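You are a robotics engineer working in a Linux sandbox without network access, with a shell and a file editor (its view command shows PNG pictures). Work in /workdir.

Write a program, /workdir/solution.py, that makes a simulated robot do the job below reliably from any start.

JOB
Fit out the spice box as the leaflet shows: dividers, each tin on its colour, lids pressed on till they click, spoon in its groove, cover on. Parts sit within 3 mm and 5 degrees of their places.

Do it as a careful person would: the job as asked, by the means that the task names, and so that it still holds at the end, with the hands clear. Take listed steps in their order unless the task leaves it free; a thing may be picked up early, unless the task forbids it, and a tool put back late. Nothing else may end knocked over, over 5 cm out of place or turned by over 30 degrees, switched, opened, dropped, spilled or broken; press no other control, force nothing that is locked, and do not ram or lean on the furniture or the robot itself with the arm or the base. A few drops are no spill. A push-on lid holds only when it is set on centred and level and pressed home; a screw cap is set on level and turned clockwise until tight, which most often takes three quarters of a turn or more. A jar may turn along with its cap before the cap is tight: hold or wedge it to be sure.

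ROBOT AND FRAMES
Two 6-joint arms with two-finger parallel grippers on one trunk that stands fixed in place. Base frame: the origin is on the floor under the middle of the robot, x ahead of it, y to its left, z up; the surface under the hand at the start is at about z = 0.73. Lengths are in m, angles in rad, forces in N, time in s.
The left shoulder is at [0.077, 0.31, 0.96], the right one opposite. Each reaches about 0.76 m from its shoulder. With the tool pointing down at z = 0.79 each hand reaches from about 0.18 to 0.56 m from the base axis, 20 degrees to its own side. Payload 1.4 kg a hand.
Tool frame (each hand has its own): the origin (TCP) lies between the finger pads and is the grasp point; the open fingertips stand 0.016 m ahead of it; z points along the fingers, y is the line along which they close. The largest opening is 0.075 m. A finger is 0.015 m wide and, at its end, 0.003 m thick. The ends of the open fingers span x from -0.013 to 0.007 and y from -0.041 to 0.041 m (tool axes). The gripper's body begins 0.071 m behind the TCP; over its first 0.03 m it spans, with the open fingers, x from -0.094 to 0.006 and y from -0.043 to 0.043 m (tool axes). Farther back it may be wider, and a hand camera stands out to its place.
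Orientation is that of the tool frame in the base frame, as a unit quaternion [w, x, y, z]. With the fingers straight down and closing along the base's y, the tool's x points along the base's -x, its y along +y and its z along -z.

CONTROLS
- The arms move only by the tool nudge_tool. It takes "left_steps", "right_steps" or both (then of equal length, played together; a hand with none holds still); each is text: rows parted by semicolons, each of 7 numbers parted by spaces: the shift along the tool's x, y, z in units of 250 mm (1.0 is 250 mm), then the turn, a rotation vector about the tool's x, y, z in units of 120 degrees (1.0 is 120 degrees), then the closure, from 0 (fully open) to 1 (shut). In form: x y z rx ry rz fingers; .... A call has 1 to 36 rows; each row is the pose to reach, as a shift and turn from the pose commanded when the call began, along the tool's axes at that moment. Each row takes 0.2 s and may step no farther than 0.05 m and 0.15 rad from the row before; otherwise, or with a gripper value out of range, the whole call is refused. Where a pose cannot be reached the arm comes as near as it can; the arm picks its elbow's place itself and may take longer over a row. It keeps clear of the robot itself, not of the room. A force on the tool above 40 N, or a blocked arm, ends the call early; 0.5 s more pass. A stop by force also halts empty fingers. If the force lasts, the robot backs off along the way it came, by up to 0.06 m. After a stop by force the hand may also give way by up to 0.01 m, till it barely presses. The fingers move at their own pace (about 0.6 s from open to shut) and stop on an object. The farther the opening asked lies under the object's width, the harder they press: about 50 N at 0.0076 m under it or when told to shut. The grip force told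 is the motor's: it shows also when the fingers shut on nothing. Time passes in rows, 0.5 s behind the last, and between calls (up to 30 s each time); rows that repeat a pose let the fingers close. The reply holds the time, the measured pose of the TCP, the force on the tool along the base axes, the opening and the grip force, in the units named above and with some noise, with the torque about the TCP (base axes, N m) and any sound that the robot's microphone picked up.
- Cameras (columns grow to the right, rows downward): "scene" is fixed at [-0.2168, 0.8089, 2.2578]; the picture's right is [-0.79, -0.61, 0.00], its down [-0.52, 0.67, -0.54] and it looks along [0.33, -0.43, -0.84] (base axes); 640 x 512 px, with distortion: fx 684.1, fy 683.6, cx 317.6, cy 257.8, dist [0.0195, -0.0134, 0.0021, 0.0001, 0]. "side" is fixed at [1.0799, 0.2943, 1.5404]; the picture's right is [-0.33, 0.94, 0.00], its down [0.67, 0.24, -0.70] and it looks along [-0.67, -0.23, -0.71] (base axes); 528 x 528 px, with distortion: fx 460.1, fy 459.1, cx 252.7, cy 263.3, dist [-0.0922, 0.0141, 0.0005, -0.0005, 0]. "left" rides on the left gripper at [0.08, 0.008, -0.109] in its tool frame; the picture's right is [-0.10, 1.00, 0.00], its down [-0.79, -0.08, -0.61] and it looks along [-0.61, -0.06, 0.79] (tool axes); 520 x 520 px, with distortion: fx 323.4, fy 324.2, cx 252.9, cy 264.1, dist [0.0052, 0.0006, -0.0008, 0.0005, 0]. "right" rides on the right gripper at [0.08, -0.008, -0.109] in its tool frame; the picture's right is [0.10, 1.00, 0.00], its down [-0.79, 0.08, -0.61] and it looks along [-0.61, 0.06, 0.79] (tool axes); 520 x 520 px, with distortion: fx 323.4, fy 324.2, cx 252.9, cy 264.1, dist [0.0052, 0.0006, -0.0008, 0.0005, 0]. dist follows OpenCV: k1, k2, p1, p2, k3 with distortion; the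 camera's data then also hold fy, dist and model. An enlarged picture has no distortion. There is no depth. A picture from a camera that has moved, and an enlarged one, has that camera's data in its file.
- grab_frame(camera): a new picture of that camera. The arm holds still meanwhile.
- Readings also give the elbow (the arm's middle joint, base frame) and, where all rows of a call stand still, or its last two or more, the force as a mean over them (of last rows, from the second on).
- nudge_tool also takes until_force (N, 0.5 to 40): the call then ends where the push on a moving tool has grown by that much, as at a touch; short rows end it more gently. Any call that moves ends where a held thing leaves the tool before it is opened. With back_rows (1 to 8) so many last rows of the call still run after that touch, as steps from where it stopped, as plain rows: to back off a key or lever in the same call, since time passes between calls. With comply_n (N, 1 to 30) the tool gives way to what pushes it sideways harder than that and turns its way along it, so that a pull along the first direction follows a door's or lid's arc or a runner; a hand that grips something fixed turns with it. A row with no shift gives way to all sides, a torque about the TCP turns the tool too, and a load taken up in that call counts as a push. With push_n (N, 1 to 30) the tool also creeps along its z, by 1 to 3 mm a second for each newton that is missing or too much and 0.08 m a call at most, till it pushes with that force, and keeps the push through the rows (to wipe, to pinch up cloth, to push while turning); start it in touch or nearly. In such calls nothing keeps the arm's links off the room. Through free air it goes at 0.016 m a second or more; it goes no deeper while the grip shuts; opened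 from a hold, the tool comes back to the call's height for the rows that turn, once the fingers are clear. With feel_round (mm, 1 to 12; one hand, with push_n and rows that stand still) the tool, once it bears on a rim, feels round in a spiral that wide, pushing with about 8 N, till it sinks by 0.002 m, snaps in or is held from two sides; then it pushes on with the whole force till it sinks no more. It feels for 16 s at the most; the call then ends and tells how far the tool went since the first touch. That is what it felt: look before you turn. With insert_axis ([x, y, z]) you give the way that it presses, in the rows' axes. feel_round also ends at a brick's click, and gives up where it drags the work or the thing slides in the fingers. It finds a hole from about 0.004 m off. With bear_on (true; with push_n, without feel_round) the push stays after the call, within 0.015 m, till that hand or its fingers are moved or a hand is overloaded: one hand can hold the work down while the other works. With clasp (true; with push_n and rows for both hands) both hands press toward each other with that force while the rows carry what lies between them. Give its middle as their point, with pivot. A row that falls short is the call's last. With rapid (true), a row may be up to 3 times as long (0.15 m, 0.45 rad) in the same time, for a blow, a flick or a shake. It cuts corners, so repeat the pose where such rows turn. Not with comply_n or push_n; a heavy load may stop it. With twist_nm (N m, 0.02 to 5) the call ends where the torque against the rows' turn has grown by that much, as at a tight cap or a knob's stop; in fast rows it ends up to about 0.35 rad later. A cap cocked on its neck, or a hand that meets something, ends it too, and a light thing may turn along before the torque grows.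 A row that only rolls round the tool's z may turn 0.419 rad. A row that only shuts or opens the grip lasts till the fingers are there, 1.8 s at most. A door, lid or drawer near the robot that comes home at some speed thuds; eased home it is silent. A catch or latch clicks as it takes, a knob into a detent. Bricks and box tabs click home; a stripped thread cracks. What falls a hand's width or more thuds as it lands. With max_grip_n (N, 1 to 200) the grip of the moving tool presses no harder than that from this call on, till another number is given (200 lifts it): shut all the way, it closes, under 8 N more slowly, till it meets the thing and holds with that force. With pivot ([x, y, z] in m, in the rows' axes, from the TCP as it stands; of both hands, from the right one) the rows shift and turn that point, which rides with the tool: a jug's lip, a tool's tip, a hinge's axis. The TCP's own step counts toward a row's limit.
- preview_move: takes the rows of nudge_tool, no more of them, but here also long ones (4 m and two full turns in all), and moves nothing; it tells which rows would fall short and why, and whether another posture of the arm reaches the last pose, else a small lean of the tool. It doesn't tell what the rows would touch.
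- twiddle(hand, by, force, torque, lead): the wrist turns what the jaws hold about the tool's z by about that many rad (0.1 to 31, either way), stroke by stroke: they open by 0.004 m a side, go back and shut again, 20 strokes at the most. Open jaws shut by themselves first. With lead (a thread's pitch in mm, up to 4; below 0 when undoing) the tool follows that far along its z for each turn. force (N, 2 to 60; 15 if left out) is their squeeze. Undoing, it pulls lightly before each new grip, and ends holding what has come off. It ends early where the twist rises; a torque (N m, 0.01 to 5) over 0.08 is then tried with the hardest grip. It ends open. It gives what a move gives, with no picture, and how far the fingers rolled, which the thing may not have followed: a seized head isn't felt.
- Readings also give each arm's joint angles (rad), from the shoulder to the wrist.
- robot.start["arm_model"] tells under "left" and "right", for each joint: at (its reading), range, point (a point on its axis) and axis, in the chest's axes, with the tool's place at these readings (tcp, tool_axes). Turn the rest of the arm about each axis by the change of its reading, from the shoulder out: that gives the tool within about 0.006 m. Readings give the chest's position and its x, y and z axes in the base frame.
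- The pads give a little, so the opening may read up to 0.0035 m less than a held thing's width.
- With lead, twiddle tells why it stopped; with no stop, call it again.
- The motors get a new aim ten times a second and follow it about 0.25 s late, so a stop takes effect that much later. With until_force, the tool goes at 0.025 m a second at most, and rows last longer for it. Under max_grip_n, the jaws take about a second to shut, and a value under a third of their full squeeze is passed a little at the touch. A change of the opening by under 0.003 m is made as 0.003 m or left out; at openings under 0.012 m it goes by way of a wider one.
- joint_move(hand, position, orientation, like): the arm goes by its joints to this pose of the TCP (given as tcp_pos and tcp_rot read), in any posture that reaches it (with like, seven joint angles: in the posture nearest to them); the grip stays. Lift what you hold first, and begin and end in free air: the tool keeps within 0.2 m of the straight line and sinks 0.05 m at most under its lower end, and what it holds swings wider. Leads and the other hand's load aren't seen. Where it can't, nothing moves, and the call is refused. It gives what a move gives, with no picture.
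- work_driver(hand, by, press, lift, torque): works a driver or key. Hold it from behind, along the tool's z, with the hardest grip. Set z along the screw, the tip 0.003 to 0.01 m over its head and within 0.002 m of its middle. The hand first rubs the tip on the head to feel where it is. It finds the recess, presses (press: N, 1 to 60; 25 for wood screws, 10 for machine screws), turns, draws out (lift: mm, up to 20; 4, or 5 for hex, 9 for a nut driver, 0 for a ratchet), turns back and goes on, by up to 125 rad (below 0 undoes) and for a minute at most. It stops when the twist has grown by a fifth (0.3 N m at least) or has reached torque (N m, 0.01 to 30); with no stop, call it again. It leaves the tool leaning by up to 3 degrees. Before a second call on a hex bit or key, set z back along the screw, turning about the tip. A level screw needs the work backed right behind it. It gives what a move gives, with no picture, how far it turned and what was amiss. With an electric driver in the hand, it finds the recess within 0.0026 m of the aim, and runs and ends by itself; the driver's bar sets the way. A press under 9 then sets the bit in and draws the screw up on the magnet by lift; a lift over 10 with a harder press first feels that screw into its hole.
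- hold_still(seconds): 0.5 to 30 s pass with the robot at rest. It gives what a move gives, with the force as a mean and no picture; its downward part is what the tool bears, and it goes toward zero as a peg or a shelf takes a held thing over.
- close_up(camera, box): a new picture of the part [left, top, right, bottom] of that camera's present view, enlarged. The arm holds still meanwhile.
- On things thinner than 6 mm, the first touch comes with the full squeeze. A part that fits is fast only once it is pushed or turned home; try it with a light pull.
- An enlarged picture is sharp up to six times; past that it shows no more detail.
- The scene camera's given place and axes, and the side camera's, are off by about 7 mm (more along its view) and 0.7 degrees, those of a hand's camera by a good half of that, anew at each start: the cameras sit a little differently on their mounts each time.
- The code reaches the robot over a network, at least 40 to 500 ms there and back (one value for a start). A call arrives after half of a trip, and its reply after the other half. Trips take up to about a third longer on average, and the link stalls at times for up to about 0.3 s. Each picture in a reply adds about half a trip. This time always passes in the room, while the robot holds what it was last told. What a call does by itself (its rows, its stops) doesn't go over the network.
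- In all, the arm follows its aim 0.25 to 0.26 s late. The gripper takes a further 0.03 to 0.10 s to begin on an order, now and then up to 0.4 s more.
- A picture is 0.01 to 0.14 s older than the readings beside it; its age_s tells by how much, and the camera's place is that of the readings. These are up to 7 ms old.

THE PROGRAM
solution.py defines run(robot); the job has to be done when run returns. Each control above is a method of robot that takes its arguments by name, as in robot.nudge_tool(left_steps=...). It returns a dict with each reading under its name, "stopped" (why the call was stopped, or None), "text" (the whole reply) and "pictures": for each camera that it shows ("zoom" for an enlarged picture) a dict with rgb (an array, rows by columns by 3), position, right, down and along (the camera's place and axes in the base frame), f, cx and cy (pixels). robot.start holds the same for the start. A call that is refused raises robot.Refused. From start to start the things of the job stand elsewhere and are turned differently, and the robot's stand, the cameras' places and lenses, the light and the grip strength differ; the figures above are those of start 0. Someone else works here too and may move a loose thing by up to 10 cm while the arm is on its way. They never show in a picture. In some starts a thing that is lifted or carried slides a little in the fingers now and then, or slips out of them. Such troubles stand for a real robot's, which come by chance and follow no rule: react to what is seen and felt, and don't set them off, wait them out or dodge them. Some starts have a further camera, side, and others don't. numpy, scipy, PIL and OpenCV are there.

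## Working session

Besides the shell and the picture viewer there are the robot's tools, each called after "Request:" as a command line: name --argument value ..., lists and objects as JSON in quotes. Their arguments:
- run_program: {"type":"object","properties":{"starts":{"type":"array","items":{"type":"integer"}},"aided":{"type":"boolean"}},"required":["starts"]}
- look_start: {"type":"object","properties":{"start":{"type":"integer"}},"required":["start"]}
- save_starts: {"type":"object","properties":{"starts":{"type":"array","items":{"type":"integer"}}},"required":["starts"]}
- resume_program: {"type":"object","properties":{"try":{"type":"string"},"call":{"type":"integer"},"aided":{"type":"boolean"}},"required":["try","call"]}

Start 0 reads:
t: 0.0
left_tcp_pos: [0.2707, 0.4462, 0.9893]
left_tcp_rot: [-0.006, -0.005, 1.0, 0.0]
left_wrist_force: [0.6, 0.2, 0.4]
left_moment: [0.0, 0.0, -0.01]
left_opening: 0.0751
left_grip_force: 0.0
left_joint angles: [-0.518, 0.093, 0.0, 1.695, 1.367, 1.576, -0.508]
left_elbow: [0.0979, 0.3221, 1.223]
right_tcp_pos: [0.2995, -0.1474, 0.9929]
right_tcp_rot: [0.001, -0.004, 1.0, 0.004]
right_wrist_force: [-0.4, 0.1, 0.2]
right_moment: [0.0, -0.01, 0.01]
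right_opening: 0.0751
right_grip_force: 0.0
right_joint angles: [0.49, 0.187, 0.0, 1.569, 1.379, 1.564, 0.482]
right_elbow: [0.121, -0.2671, 1.2188]
chest position: [-0.0001, -0.0001, 0.9599]
chest axes: [[1.0, 0.0, 0.0], [0.0, 1.0, 0.0], [0.0, 0.0, 1.0]]
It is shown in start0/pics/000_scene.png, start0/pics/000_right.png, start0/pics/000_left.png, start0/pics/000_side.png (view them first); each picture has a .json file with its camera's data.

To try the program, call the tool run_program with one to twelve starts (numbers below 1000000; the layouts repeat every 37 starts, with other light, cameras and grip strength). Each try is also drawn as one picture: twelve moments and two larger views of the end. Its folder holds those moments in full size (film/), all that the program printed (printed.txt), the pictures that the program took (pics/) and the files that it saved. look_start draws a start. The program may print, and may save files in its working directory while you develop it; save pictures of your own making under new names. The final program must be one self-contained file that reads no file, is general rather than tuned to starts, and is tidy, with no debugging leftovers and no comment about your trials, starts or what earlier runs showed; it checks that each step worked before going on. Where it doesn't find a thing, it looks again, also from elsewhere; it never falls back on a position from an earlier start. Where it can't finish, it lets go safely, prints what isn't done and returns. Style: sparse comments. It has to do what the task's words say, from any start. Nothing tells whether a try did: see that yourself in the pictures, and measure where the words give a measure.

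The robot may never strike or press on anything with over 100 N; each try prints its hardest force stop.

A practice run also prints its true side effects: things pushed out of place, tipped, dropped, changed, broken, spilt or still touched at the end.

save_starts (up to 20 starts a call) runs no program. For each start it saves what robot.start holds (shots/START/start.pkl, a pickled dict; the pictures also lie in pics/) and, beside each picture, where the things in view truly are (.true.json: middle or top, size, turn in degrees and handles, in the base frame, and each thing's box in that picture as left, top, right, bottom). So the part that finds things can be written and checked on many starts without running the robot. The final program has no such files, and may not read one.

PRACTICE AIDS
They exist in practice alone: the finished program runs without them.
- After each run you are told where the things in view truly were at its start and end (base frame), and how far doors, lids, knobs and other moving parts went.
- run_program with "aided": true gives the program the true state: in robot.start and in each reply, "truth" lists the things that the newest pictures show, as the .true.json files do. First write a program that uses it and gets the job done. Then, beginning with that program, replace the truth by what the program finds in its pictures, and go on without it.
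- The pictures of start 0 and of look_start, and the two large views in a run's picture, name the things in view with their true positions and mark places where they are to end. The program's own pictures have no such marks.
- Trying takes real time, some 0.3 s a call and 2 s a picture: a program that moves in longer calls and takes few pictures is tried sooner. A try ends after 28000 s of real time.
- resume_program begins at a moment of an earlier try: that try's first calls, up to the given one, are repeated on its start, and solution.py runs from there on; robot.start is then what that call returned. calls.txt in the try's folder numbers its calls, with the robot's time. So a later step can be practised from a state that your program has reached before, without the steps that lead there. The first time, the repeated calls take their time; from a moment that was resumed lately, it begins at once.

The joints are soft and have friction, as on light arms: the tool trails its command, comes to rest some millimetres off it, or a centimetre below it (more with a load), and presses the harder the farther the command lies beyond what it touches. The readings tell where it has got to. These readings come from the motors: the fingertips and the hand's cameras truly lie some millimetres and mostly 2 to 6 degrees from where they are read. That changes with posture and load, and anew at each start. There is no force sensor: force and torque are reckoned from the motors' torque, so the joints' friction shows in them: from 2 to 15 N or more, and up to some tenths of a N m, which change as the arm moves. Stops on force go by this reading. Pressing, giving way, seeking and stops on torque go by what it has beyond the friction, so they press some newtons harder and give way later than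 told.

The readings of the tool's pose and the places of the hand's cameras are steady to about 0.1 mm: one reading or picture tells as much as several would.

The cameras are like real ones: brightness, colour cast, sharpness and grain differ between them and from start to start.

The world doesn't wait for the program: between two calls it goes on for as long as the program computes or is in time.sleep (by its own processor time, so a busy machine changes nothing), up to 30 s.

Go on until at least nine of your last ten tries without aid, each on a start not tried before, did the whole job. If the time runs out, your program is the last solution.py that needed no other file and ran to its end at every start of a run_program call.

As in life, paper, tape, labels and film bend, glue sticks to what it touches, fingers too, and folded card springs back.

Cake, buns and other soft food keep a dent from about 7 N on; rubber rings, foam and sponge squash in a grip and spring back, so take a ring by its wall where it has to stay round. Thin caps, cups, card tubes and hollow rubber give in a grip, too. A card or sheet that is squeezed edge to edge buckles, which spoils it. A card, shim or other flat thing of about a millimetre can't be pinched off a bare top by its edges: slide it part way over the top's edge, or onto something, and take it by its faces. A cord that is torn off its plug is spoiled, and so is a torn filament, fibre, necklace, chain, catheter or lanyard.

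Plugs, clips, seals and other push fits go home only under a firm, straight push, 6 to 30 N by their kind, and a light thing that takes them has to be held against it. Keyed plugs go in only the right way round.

```bash
cd /workdir; ls -laR . | head -60; nproc; free -g; python3 -V; python3 -c "import cv2, scipy, numpy; print(cv2.__version__, scipy.__version__, numpy.__version__)"; for f in start0/pics/*.json; do echo $f; cat $f; echo; done
```

```text
.:
total 16
drwxr-xr-x  4 agent agent 4096 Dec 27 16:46 .
drwxr-xr-x 22 root  root  4096 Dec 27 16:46 ..
drwxr-xr-x  2 agent agent 4096 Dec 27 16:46 pics
drwxr-xr-x  3 agent agent 4096 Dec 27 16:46 start0

./pics:
total 8
drwxr-xr-x 2 agent agent 4096 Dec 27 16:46 .
drwxr-xr-x 4 agent agent 4096 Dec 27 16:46 ..

./start0:
total 12
drwxr-xr-x 3 agent agent 4096 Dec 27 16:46 .
drwxr-xr-x 4 agent agent 4096 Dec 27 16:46 ..
drwxr-xr-x 2 agent agent 4096 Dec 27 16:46 pics

./start0/pics:
total 1524
drwxr-xr-x 2 agent agent   4096 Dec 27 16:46 .
drwxr-xr-x 3 agent agent   4096 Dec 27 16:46 ..
-rw-r--r-- 1 agent agent    277 Jan  1  1970 000_left.json
-rw-r--r-- 1 agent agent 413711 Jan  1  1970 000_left.png
-rw-r--r-- 1 agent agent    274 Jan  1  1970 000_right.json
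-rw-r--r-- 1 agent agent 337716 Jan  1  1970 000_right.png
-rw-r--r-- 1 agent agent    276 Jan  1  1970 000_scene.json
-rw-r--r-- 1 agent agent 414739 Jan  1  1970 000_scene.png
-rw-r--r-- 1 agent agent    274 Jan  1  1970 000_side.json
-rw-r--r-- 1 agent agent 357718 Jan  1  1970 000_side.png
2
               total        used        free      shared  buff/cache   available
Mem:               3           0           3           0           0           3
Swap:              0           0           0
Python 3.13.15
4.12.0 1.16.1 2.3.5
start0/pics/000_left.json
{"position": [0.1915, 0.4526, 1.1003], "right": [0.0872, 0.9962, -0.0015], "down": [0.7955, -0.0687, 0.602], "along": [0.5997, -0.0538, -0.7984], "f": 323.4, "cx": 252.9, "cy": 264.1, "fy": 324.2, "dist": [0.0052, 0.0006, -0.0008, 0.0005, 0], "model": "radial", "age_s": 0.093}
start0/pics/000_right.json
{"position": [0.2198, -0.1569, 1.1027], "right": [-0.1052, 0.9944, 0.009], "down": [0.786, 0.0777, 0.6132], "along": [0.6092, 0.0715, -0.7898], "f": 323.4, "cx": 252.9, "cy": 264.1, "fy": 324.2, "dist": [0.0052, 0.0006, -0.0008, 0.0005, 0], "model": "radial", "age_s": 0.11}
start0/pics/000_scene.json
{"position": [-0.2168, 0.8089, 2.2578], "right": [-0.7906, -0.6124, 0.0], "down": [-0.5156, 0.6657, -0.5394], "along": [0.3303, -0.4265, -0.842], "f": 684.1, "cx": 317.6, "cy": 257.8, "fy": 683.6, "dist": [0.0195, -0.0134, 0.0021, 0.0001, 0], "model": "radial", "age_s": 0.11}
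start0/pics/000_side.json
{"position": [1.0799, 0.2943, 1.5404], "right": [-0.332, 0.9433, 0.0], "down": [0.6689, 0.2355, -0.705], "along": [-0.665, -0.2341, -0.7092], "f": 460.1, "cx": 252.7, "cy": 263.3, "fy": 459.1, "dist": [-0.0922, 0.0141, 0.0005, -0.0005, 0], "model": "radial", "age_s": 0.123}
```

View /workdir/start0/pics/000_scene.png

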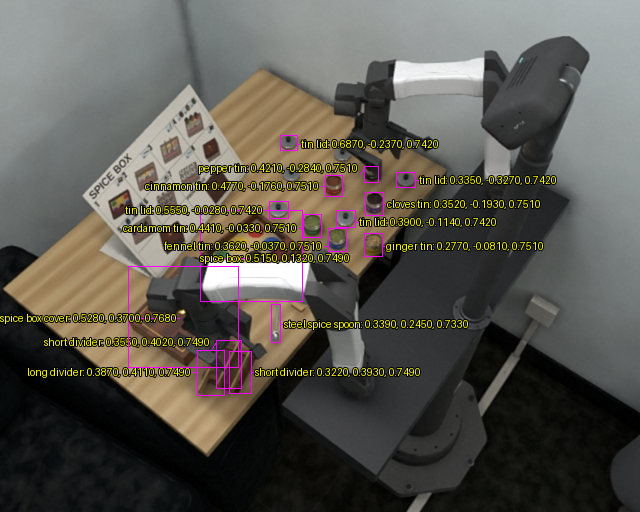

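View /workdir/start0/pics/000_right.png

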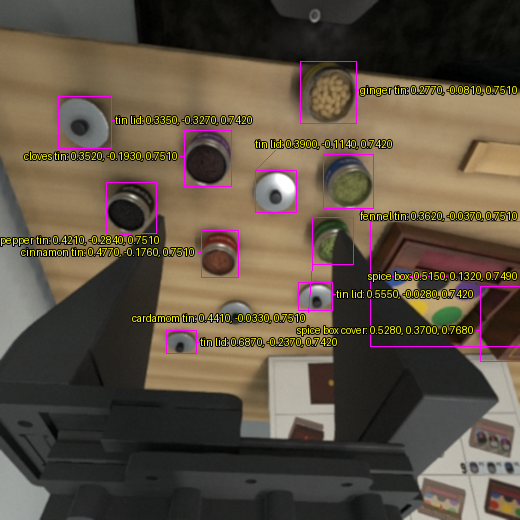

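View /workdir/start0/pics/000_left.png

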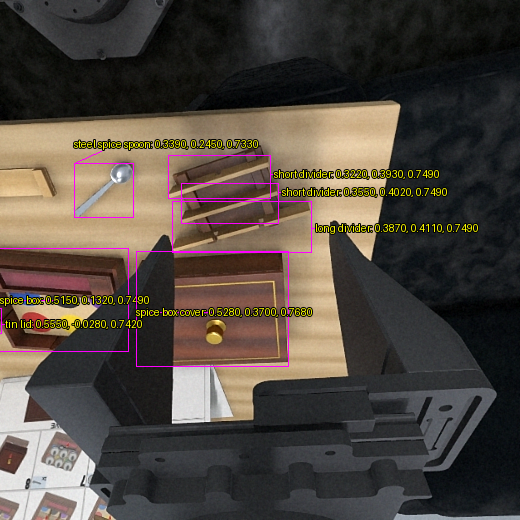

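View /workdir/start0/pics/000_side.png

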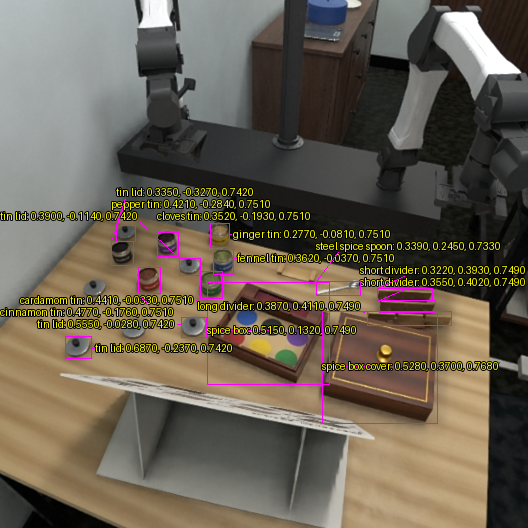

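Request:
save_starts --starts '[0,1,2,3,4,5,6,7,8,9,10,11,12,13,14,15,16,17,18,19]'

```text
shots/0: start.pkl, pics/000_scene.true.json, pics/000_right.true.json, pics/000_left.true.json, pics/000_side.true.json
shots/1: start.pkl, pics/000_scene.true.json, pics/000_right.true.json, pics/000_left.true.json, pics/000_side.true.json
shots/2: start.pkl, pics/000_scene.true.json, pics/000_right.true.json, pics/000_left.true.json, pics/000_side.true.json
shots/3: start.pkl, pics/000_scene.true.json, pics/000_right.true.json, pics/000_left.true.json, pics/000_side.true.json
shots/4: start.pkl, pics/000_scene.true.json, pics/000_right.true.json, pics/000_left.true.json, pics/000_side.true.json
shots/5: start.pkl, pics/000_scene.true.json, pics/000_right.true.json, pics/000_left.true.json, pics/000_side.true.json
shots/6: start.pkl, pics/000_scene.true.json, pics/000_right.true.json, pics/000_left.true.json, pics/000_side.true.json
shots/7: start.pkl, pics/000_scene.true.json, pics/000_right.true.json, pics/000_left.true.json, pics/000_side.true.json
shots/8: start.pkl, pics/000_scene.true.json, pics/000_right.true.json, pics/000_left.true.json, pics/000_side.true.json
shots/9: start.pkl, pics/000_scene.true.json, pics/000_right.true.json, pics/000_left.true.json, pics/000_side.true.json
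shots/10: start.pkl, pics/000_scene.true.json, pics/000_right.true.json, pics/000_left.true.json, pics/000_side.true.json
shots/11: start.pkl, pics/000_scene.true.json, pics/000_right.true.json, pics/000_left.true.json, pics/000_side.true.json
shots/12: start.pkl, pics/000_scene.true.json, pics/000_right.true.json, pics/000_left.true.json, pics/000_side.true.json
shots/13: start.pkl, pics/000_scene.true.json, pics/000_right.true.json, pics/000_left.true.json, pics/000_side.true.json
shots/14: start.pkl, pics/000_scene.true.json, pics/000_right.true.json, pics/000_left.true.json, pics/000_side.true.json
shots/15: start.pkl, pics/000_scene.true.json, pics/000_right.true.json, pics/000_left.true.json, pics/000_side.true.json
shots/16: start.pkl, pics/000_scene.true.json, pics/000_right.true.json, pics/000_left.true.json, pics/000_side.true.json
shots/17: start.pkl, pics/000_scene.true.json, pics/000_right.true.json, pics/000_left.true.json, pics/000_side.true.json
shots/18: start.pkl, pics/000_scene.true.json, pics/000_right.true.json, pics/000_left.true.json, pics/000_side.true.json
shots/19: start.pkl, pics/000_scene.true.json, pics/000_right.true.json, pics/000_left.true.json, pics/000_side.true.json
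```

Request:
look_start --start 1

```text
t: 0.0
left_tcp_pos: [0.3221, 0.0862, 0.9567]
left_tcp_rot: [0.0, 0.005, 1.0, -0.006]
left_wrist_force: [-0.9, 0.3, 0.2]
left_moment: [-0.02, 0.01, 0.01]
left_opening: 0.0749
left_grip_force: 0.1
left_joint angles: [0.606, 0.387, 0.0, 1.454, 1.293, 1.56, 0.599]
left_elbow: [0.158, 0.232, 1.2039]
right_tcp_pos: [0.3504, -0.1821, 0.9565]
right_tcp_rot: [0.002, -0.005, 1.0, 0.004]
right_wrist_force: [-0.6, 0.0, 0.2]
right_moment: [0.0, -0.02, -0.01]
right_opening: 0.0749
right_grip_force: 0.1
right_joint angles: [0.337, 0.312, 0.0, 1.555, 1.267, 1.564, 0.326]
right_elbow: [0.156, -0.2671, 1.211]
chest position: [0.0001, -0.0001, 0.96]
chest axes: [[1.0, -0.0002, 0.0], [0.0002, 1.0, 0.0], [0.0, 0.0, 1.0]]
pictures: runs/002_start1/pics/000_scene.png, runs/002_start1/pics/000_right.png, runs/002_start1/pics/000_left.png, runs/002_start1/pics/000_side.png
```

```bash
cd /workdir; ls shots/0 shots/0/pics; cat shots/0/pics/000_side.true.json; echo; cat shots/0/pics/000_left.true.json; python3 -c "
import pickle
s=pickle.load(open('shots/0/start.pkl','rb'))
for k,v in s.items():
    if k=='pictures':
        for c,p in v.items(): print(c,{a:(b.shape if a=='rgb' else b) for a,b in p.items()})
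    else: print(k,repr(v))
"
```

```text
shots/0:
pics
start.pkl

shots/0/pics:
000_left.json
000_left.png
000_left.true.json
000_right.json
000_right.png
000_right.true.json
000_scene.json
000_scene.png
000_scene.true.json
000_side.json
000_side.png
000_side.true.json
{"time_s": 0.0, "things": [{"name": "spice box", "centre": [0.515, 0.132, 0.749], "size": [0.199, 0.176, 0.038], "yaw": -97.0, "tilt": 0, "foot_top_z": [0.73, 0.768], "box": [207, 282, 329, 384]}, {"name": "long divider", "centre": [0.387, 0.411, 0.749], "size": [0.18, 0.005, 0.026], "yaw": -75.0, "tilt": 0, "foot_top_z": [0.736, 0.762], "box": [367, 311, 451, 325]}, {"name": "short divider", "centre": [0.355, 0.402, 0.749], "size": [0.12, 0.005, 0.026], "yaw": -75.0, "tilt": 0, "foot_top_z": [0.736, 0.762], "box": [379, 300, 435, 312]}, {"name": "short divider", "centre": [0.322, 0.393, 0.749], "size": [0.12, 0.005, 0.026], "yaw": -75.0, "tilt": 0, "foot_top_z": [0.736, 0.762], "box": [377, 288, 432, 300]}, {"name": "cardamom tin", "centre": [0.441, -0.033, 0.751], "size": [0.047, 0.047, 0.042], "yaw": -157.0, "tilt": 0, "foot_top_z": [0.73, 0.772], "box": [200, 271, 222, 298]}, {"name": "ginger tin", "centre": [0.277, -0.081, 0.751], "size": [0.047, 0.047, 0.042], "yaw": -19.0, "tilt": 0, "foot_top_z": [0.73, 0.772], "box": [210, 223, 229, 247]}, {"name": "cinnamon tin", "centre": [0.477, -0.176, 0.751], "size": [0.047, 0.047, 0.042], "yaw": -102.0, "tilt": 0, "foot_top_z": [0.73, 0.772], "box": [138, 267, 160, 293]}, {"name": "cloves tin", "centre": [0.352, -0.193, 0.751], "size": [0.047, 0.047, 0.042], "yaw": 137.0, "tilt": 0, "foot_top_z": [0.73, 0.772], "box": [157, 232, 178, 256]}, {"name": "pepper tin", "centre": [0.421, -0.284, 0.751], "size": [0.047, 0.047, 0.042], "yaw": -115.0, "tilt": 0, "foot_top_z":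 [0.73, 0.772], "box": [111, 241, 133, 265]}, {"name": "fennel tin", "centre": [0.362, -0.037, 0.751], "size": [0.047, 0.047, 0.042], "yaw": 23.0, "tilt": 0, "foot_top_z": [0.73, 0.772], "box": [213, 249, 233, 274]}, {"name": "steel spice spoon", "centre": [0.339, 0.245, 0.733], "size": [0.108, 0.021, 0.006], "yaw": 124.0, "tilt": 0, "foot_top_z": [0.73, 0.736], "box": [316, 281, 360, 295]}, {"name": "spice box cover", "centre": [0.528, 0.37, 0.768], "size": [0.199, 0.176, 0.075], "yaw": -88.0, "tilt": 0, "foot_top_z": [0.73, 0.805], "box": [322, 311, 437, 423]}, {"name": "tin lid", "centre": [0.555, -0.028, 0.742], "size": [0.052, 0.05, 0.024], "yaw": 154.0, "tilt": 0, "foot_top_z": [0.73, 0.754], "box": [181, 317, 206, 337]}, {"name": "tin lid", "centre": [0.39, -0.114, 0.742], "size": [0.052, 0.05, 0.024], "yaw": -167.0, "tilt": 0, "foot_top_z": [0.73, 0.754], "box": [179, 258, 200, 275]}, {"name": "tin lid", "centre": [0.335, -0.327, 0.742], "size": [0.052, 0.05, 0.024], "yaw": -169.0, "tilt": 0, "foot_top_z": [0.73, 0.754], "box": [116, 225, 135, 241]}, {"name": "tin lid", "centre": [0.687, -0.237, 0.742], "size": [0.052, 0.05, 0.024], "yaw": -78.0, "tilt": 0, "foot_top_z": [0.73, 0.754], "box": [65, 336, 91, 358]}]}
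{"time_s": 0.0, "things": [{"name": "spice box", "centre": [0.515, 0.132, 0.749], "size": [0.199, 0.176, 0.038], "yaw": -97.0, "tilt": 0, "foot_top_z": [0.73, 0.768], "box": [-16, 248, 128, 351]}, {"name": "long divider", "centre": [0.387, 0.411, 0.749], "size": [0.18, 0.005, 0.026], "yaw": -75.0, "tilt": 0, "foot_top_z": [0.736, 0.762], "box": [172, 201, 311, 252]}, {"name": "short divider", "centre": [0.355, 0.402, 0.749], "size": [0.12, 0.005, 0.026], "yaw": -75.0, "tilt": 0, "foot_top_z": [0.736, 0.762], "box": [181, 183, 278, 223]}, {"name": "short divider", "centre": [0.322, 0.393, 0.749], "size": [0.12, 0.005, 0.026], "yaw": -75.0, "tilt": 0, "foot_top_z": [0.736, 0.762], "box": [168, 155, 270, 198]}, {"name": "cardamom tin", "centre": [0.441, -0.033, 0.751], "size": [0.047, 0.047, 0.042], "yaw": -157.0, "tilt": 0, "foot_top_z": [0.73, 0.772]}, {"name": "ginger tin", "centre": [0.277, -0.081, 0.751], "size": [0.047, 0.047, 0.042], "yaw": -19.0, "tilt": 0, "foot_top_z": [0.73, 0.772]}, {"name": "cinnamon tin", "centre": [0.477, -0.176, 0.751], "size": [0.047, 0.047, 0.042], "yaw": -102.0, "tilt": 0, "foot_top_z": [0.73, 0.772]}, {"name": "cloves tin", "centre": [0.352, -0.193, 0.751], "size": [0.047, 0.047, 0.042], "yaw": 137.0, "tilt": 0, "foot_top_z": [0.73, 0.772]}, {"name": "pepper tin", "centre": [0.421, -0.284, 0.751], "size": [0.047, 0.047, 0.042], "yaw": -115.0, "tilt": 0, "foot_top_z": [0.73, 0.772]}, {"name": "fennel tin", "centre": [0.362, -0.037, 0.751], "size": [0.047, 0.047, 0.042], "yaw": 23.0, "tilt": 0, "foot_top_z": [0.73, 0.772]}, {"name": "steel spice spoon", "centre": [0.339, 0.245, 0.733], "size": [0.108, 0.021, 0.006], "yaw": 124.0, "tilt": 0, "foot_top_z": [0.73, 0.736], "box": [74, 163, 133, 217]}, {"name": "spice box cover", "centre": [0.528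, 0.37, 0.768], "size": [0.199, 0.176, 0.075], "yaw": -88.0, "tilt": 0, "foot_top_z": [0.73, 0.805], "box": [136, 251, 288, 366]}, {"name": "tin lid", "centre": [0.555, -0.028, 0.742], "size": [0.052, 0.05, 0.024], "yaw": 154.0, "tilt": 0, "foot_top_z": [0.73, 0.754], "box": [-16, 308, 1, 333]}, {"name": "tin lid", "centre": [0.39, -0.114, 0.742], "size": [0.052, 0.05, 0.024], "yaw": -167.0, "tilt": 0, "foot_top_z": [0.73, 0.754]}, {"name": "tin lid", "centre": [0.335, -0.327, 0.742], "size": [0.052, 0.05, 0.024], "yaw": -169.0, "tilt": 0, "foot_top_z": [0.73, 0.754]}, {"name": "tin lid", "centre": [0.687, -0.237, 0.742], "size": [0.052, 0.05, 0.024], "yaw": -78.0, "tilt": 0, "foot_top_z": [0.73, 0.754]}]}stopped None
text 't: 0.0\nleft_tcp_pos: [0.2707, 0.4462, 0.9893]\nleft_tcp_rot: [-0.006, -0.005, 1.0, 0.0]\nleft_wrist_force: [0.6, 0.2, 0.4]\nleft_moment: [0.0, 0.0, -0.01]\nleft_opening: 0.0751\nleft_grip_force: 0.0\nleft_joint angles: [-0.518, 0.093, 0.0, 1.695, 1.367, 1.576, -0.508]\nleft_elbow: [0.0979, 0.3221, 1.223]\nright_tcp_pos: [0.2995, -0.1474, 0.9929]\nright_tcp_rot: [0.001, -0.004, 1.0, 0.004]\nright_wrist_force: [-0.4, 0.1, 0.2]\nright_moment: [0.0, -0.01, 0.01]\nright_opening: 0.0751\nright_grip_force: 0.0\nright_joint angles: [0.49, 0.187, 0.0, 1.569, 1.379, 1.564, 0.482]\nright_elbow: [0.121, -0.2671, 1.2188]\nchest position: [-0.0001, -0.0001, 0.9599]\nchest axes: [[1.0, 0.0, 0.0], [0.0, 1.0, 0.0], [0.0, 0.0, 1.0]]'
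t 0.0
left_tcp_pos [0.2707, 0.4462, 0.9893]
left_tcp_rot [-0.006, -0.005, 1.0, 0.0]
left_wrist_force [0.6, 0.2, 0.4]
left_moment [0.0, 0.0, -0.01]
left_opening 0.0751
left_grip_force 0.0
left_joint angles [-0.518, 0.093, 0.0, 1.695, 1.367, 1.576, -0.508]
left_elbow [0.0979, 0.3221, 1.223]
right_tcp_pos [0.2995, -0.1474, 0.9929]
right_tcp_rot [0.001, -0.004, 1.0, 0.004]
right_wrist_force [-0.4, 0.1, 0.2]
right_moment [0.0, -0.01, 0.01]
right_opening 0.0751
right_grip_force 0.0
right_joint angles [0.49, 0.187, 0.0, 1.569, 1.379, 1.564, 0.482]
right_elbow [0.121, -0.2671, 1.2188]
chest position [-0.0001, -0.0001, 0.9599]
chest axes [[1.0, 0.0, 0.0], [0.0, 1.0, 0.0], [0.0, 0.0, 1.0]]
scene {'position': array([-0.2168,  0.8089,  2.2578]), 'right': array([-0.7906, -0.6124,  0.    ]), 'down': array([-0.5156,  0.6657, -0.5394]), 'along': array([ 0.3303, -0.4265, -0.842 ]), 'f': 684.1, 'cx': 317.6, 'cy': 257.8, 'fy': 683.6, 'dist': array([ 0.0195, -0.0134,  0.0021,  0.0001,  0.    ]), 'model': 'radial', 'age_s': 0.11, 'rgb': (512, 640, 3)}
right {'position': array([ 0.2198, -0.1569,  1.1027]), 'right': array([-0.1052,  0.9944,  0.009 ]), 'down': array([0.786 , 0.0777, 0.6132]), 'along': array([ 0.6092,  0.0715, -0.7898]), 'f': 323.4, 'cx': 252.9, 'cy': 264.1, 'fy': 324.2, 'dist': array([ 0.0052,  0.0006, -0.0008,  0.0005,  0.    ]), 'model': 'radial', 'age_s': 0.11, 'rgb': (520, 520, 3)}
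left {'position': array([0.1915, 0.4526, 1.1003]), 'right': array([ 0.0872,  0.9962, -0.0015]), 'down': array([ 0.7955, -0.0687,  0.602 ]), 'along': array([ 0.5997, -0.0538, -0.7984]), 'f': 323.4, 'cx': 252.9, 'cy': 264.1, 'fy': 324.2, 'dist': array([ 0.0052,  0.0006, -0.0008,  0.0005,  0.    ]), 'model': 'radial', 'age_s': 0.093, 'rgb': (520, 520, 3)}
side {'position': array([1.0799, 0.2943, 1.5404]), 'right': array([-0.332 ,  0.9433,  0.    ]), 'down': array([ 0.6689,  0.2355, -0.705 ]), 'along': array([-0.665 , -0.2341, -0.7092]), 'f': 460.1, 'cx': 252.7, 'cy': 263.3, 'fy': 459.1, 'dist': array([-0.0922,  0.0141,  0.0005, -0.0005,  0.    ]), 'model': 'radial', 'age_s': 0.123, 'rgb': (528, 528, 3)}
arm_model {'left': {'at': [-0.51924, 0.09215, 0.0, 1.69402, 1.36589, 1.57638, -0.50841], 'range': [[-2.58309, 3.01942], [-1.53589, 2.05949], [0.0, 0.0], [0.03491, 3.05433], [-1.53589, 1.53589], [0.03491, 3.10669], [-2.05949, 2.05949]], 'point': [[0.06, 0.3, -0.0409], [0.0774, 0.3099, 0.0], [0.0774, 0.3099, 0.0], [0.0985, 0.3219, 0.2629], [0.3174, 0.4471, 0.2691], [0.351, 0.4663, 0.1947], [0.3163, 0.4467, 0.1598]], 'axis': [[0.0, 0.0, -1.0], [-0.4962, 0.8682, 0.0], [0.0, 0.0, 0.0], [-0.4962, 0.8682, 0.0], [-0.4962, 0.8682, 0.0], [0.8682, 0.4962, -0.0105], [0.0119, 0.0003, 0.9999]], 'slides': [False, False, False, False, False, False, False], 'tcp': [0.2707, 0.4462, 0.0294], 'tool_axes': [[-0.9999, -0.0107, 0.0119], [-0.0107, 0.9999, -0.0002], [-0.0119, -0.0003, -0.9999]]}, 'right': {'at': [0.49061, 0.18675, 0.0, 1.56975, 1.37951, 1.56347, 0.48258], 'range': [[-2.58309, 3.01942], [-1.53589, 2.05949], [0.0, 0.0], [0.03491, 3.05433], [-1.53589, 1.53589], [0.03491, 3.10669], [-2.05949, 2.05949]], 'point': [[0.06, -0.3, -0.0409], [0.0776, -0.2906, 0.0], [0.0776, -0.2906, 0.0], [0.1209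, -0.2675, 0.2594], [0.343, -0.1488, 0.2732], [0.3782, -0.13, 0.1994], [0.3434, -0.1483, 0.1639]], 'axis': [[0.0, 0.0, 1.0], [-0.4711, 0.8821, 0.0], [0.0, 0.0, 0.0], [-0.4711, 0.8821, 0.0], [-0.4711, 0.8821, 0.0], [-0.8821, -0.4711, -0.0056], [0.0015, 0.0091, -1.0]], 'slides': [False, False, False, False, False, False, False], 'tcp': [0.2996, -0.1475, 0.0328], 'tool_axes': [[-1.0, -0.0081, -0.0016], [-0.0081, 0.9999, 0.0091], [0.0015, 0.0091, -1.0]]}}
```

View /workdir/runs/002_start1/pics/000_scene.png

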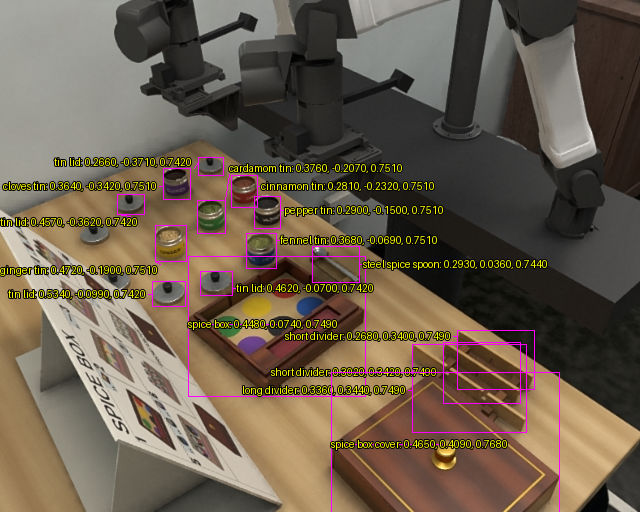

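View /workdir/runs/002_start1/pics/000_side.png

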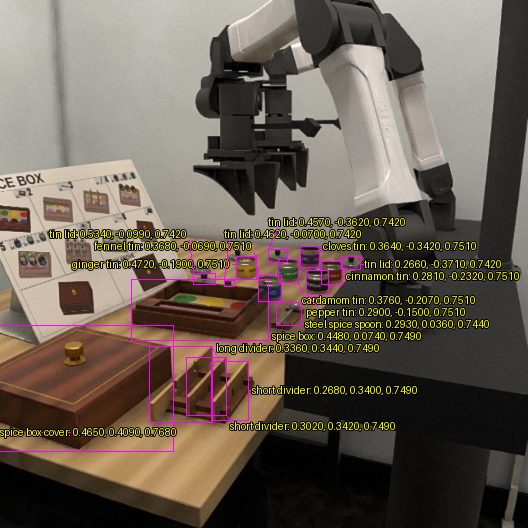

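Request:
save_starts --starts '[20,21,22,23,24,25,26,27,28,29,30,31,32,33,34,35,36,37,38,39]'

```text
shots/20: start.pkl, pics/000_scene.true.json, pics/000_right.true.json, pics/000_left.true.json, pics/000_side.true.json
shots/21: start.pkl, pics/000_scene.true.json, pics/000_right.true.json, pics/000_left.true.json, pics/000_side.true.json
shots/22: start.pkl, pics/000_scene.true.json, pics/000_right.true.json, pics/000_left.true.json, pics/000_side.true.json
shots/23: start.pkl, pics/000_scene.true.json, pics/000_right.true.json, pics/000_left.true.json, pics/000_side.true.json
shots/24: start.pkl, pics/000_scene.true.json, pics/000_right.true.json, pics/000_left.true.json, pics/000_side.true.json
shots/25: start.pkl, pics/000_scene.true.json, pics/000_right.true.json, pics/000_left.true.json, pics/000_side.true.json
shots/26: start.pkl, pics/000_scene.true.json, pics/000_right.true.json, pics/000_left.true.json, pics/000_side.true.json
shots/27: start.pkl, pics/000_scene.true.json, pics/000_right.true.json, pics/000_left.true.json, pics/000_side.true.json
shots/28: start.pkl, pics/000_scene.true.json, pics/000_right.true.json, pics/000_left.true.json, pics/000_side.true.json
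shots/29: start.pkl, pics/000_scene.true.json, pics/000_right.true.json, pics/000_left.true.json, pics/000_side.true.json
shots/30: start.pkl, pics/000_scene.true.json, pics/000_right.true.json, pics/000_left.true.json, pics/000_side.true.json
shots/31: start.pkl, pics/000_scene.true.json, pics/000_right.true.json, pics/000_left.true.json, pics/000_side.true.json
shots/32: start.pkl, pics/000_scene.true.json, pics/000_right.true.json, pics/000_left.true.json, pics/000_side.true.json
shots/33: start.pkl, pics/000_scene.true.json, pics/000_right.true.json, pics/000_left.true.json, pics/000_side.true.json
shots/34: start.pkl, pics/000_scene.true.json, pics/000_right.true.json, pics/000_left.true.json, pics/000_side.true.json
shots/35: start.pkl, pics/000_scene.true.json, pics/000_right.true.json, pics/000_left.true.json, pics/000_side.true.json
shots/36: start.pkl, pics/000_scene.true.json, pics/000_right.true.json, pics/000_left.true.json, pics/000_side.true.json
shots/37: start.pkl, pics/000_scene.true.json, pics/000_right.true.json, pics/000_left.true.json, pics/000_side.true.json
shots/38: start.pkl, pics/000_scene.true.json, pics/000_right.true.json, pics/000_left.true.json, pics/000_side.true.json
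shots/39: start.pkl, pics/000_scene.true.json, pics/000_right.true.json, pics/000_left.true.json, pics/000_side.true.json
```

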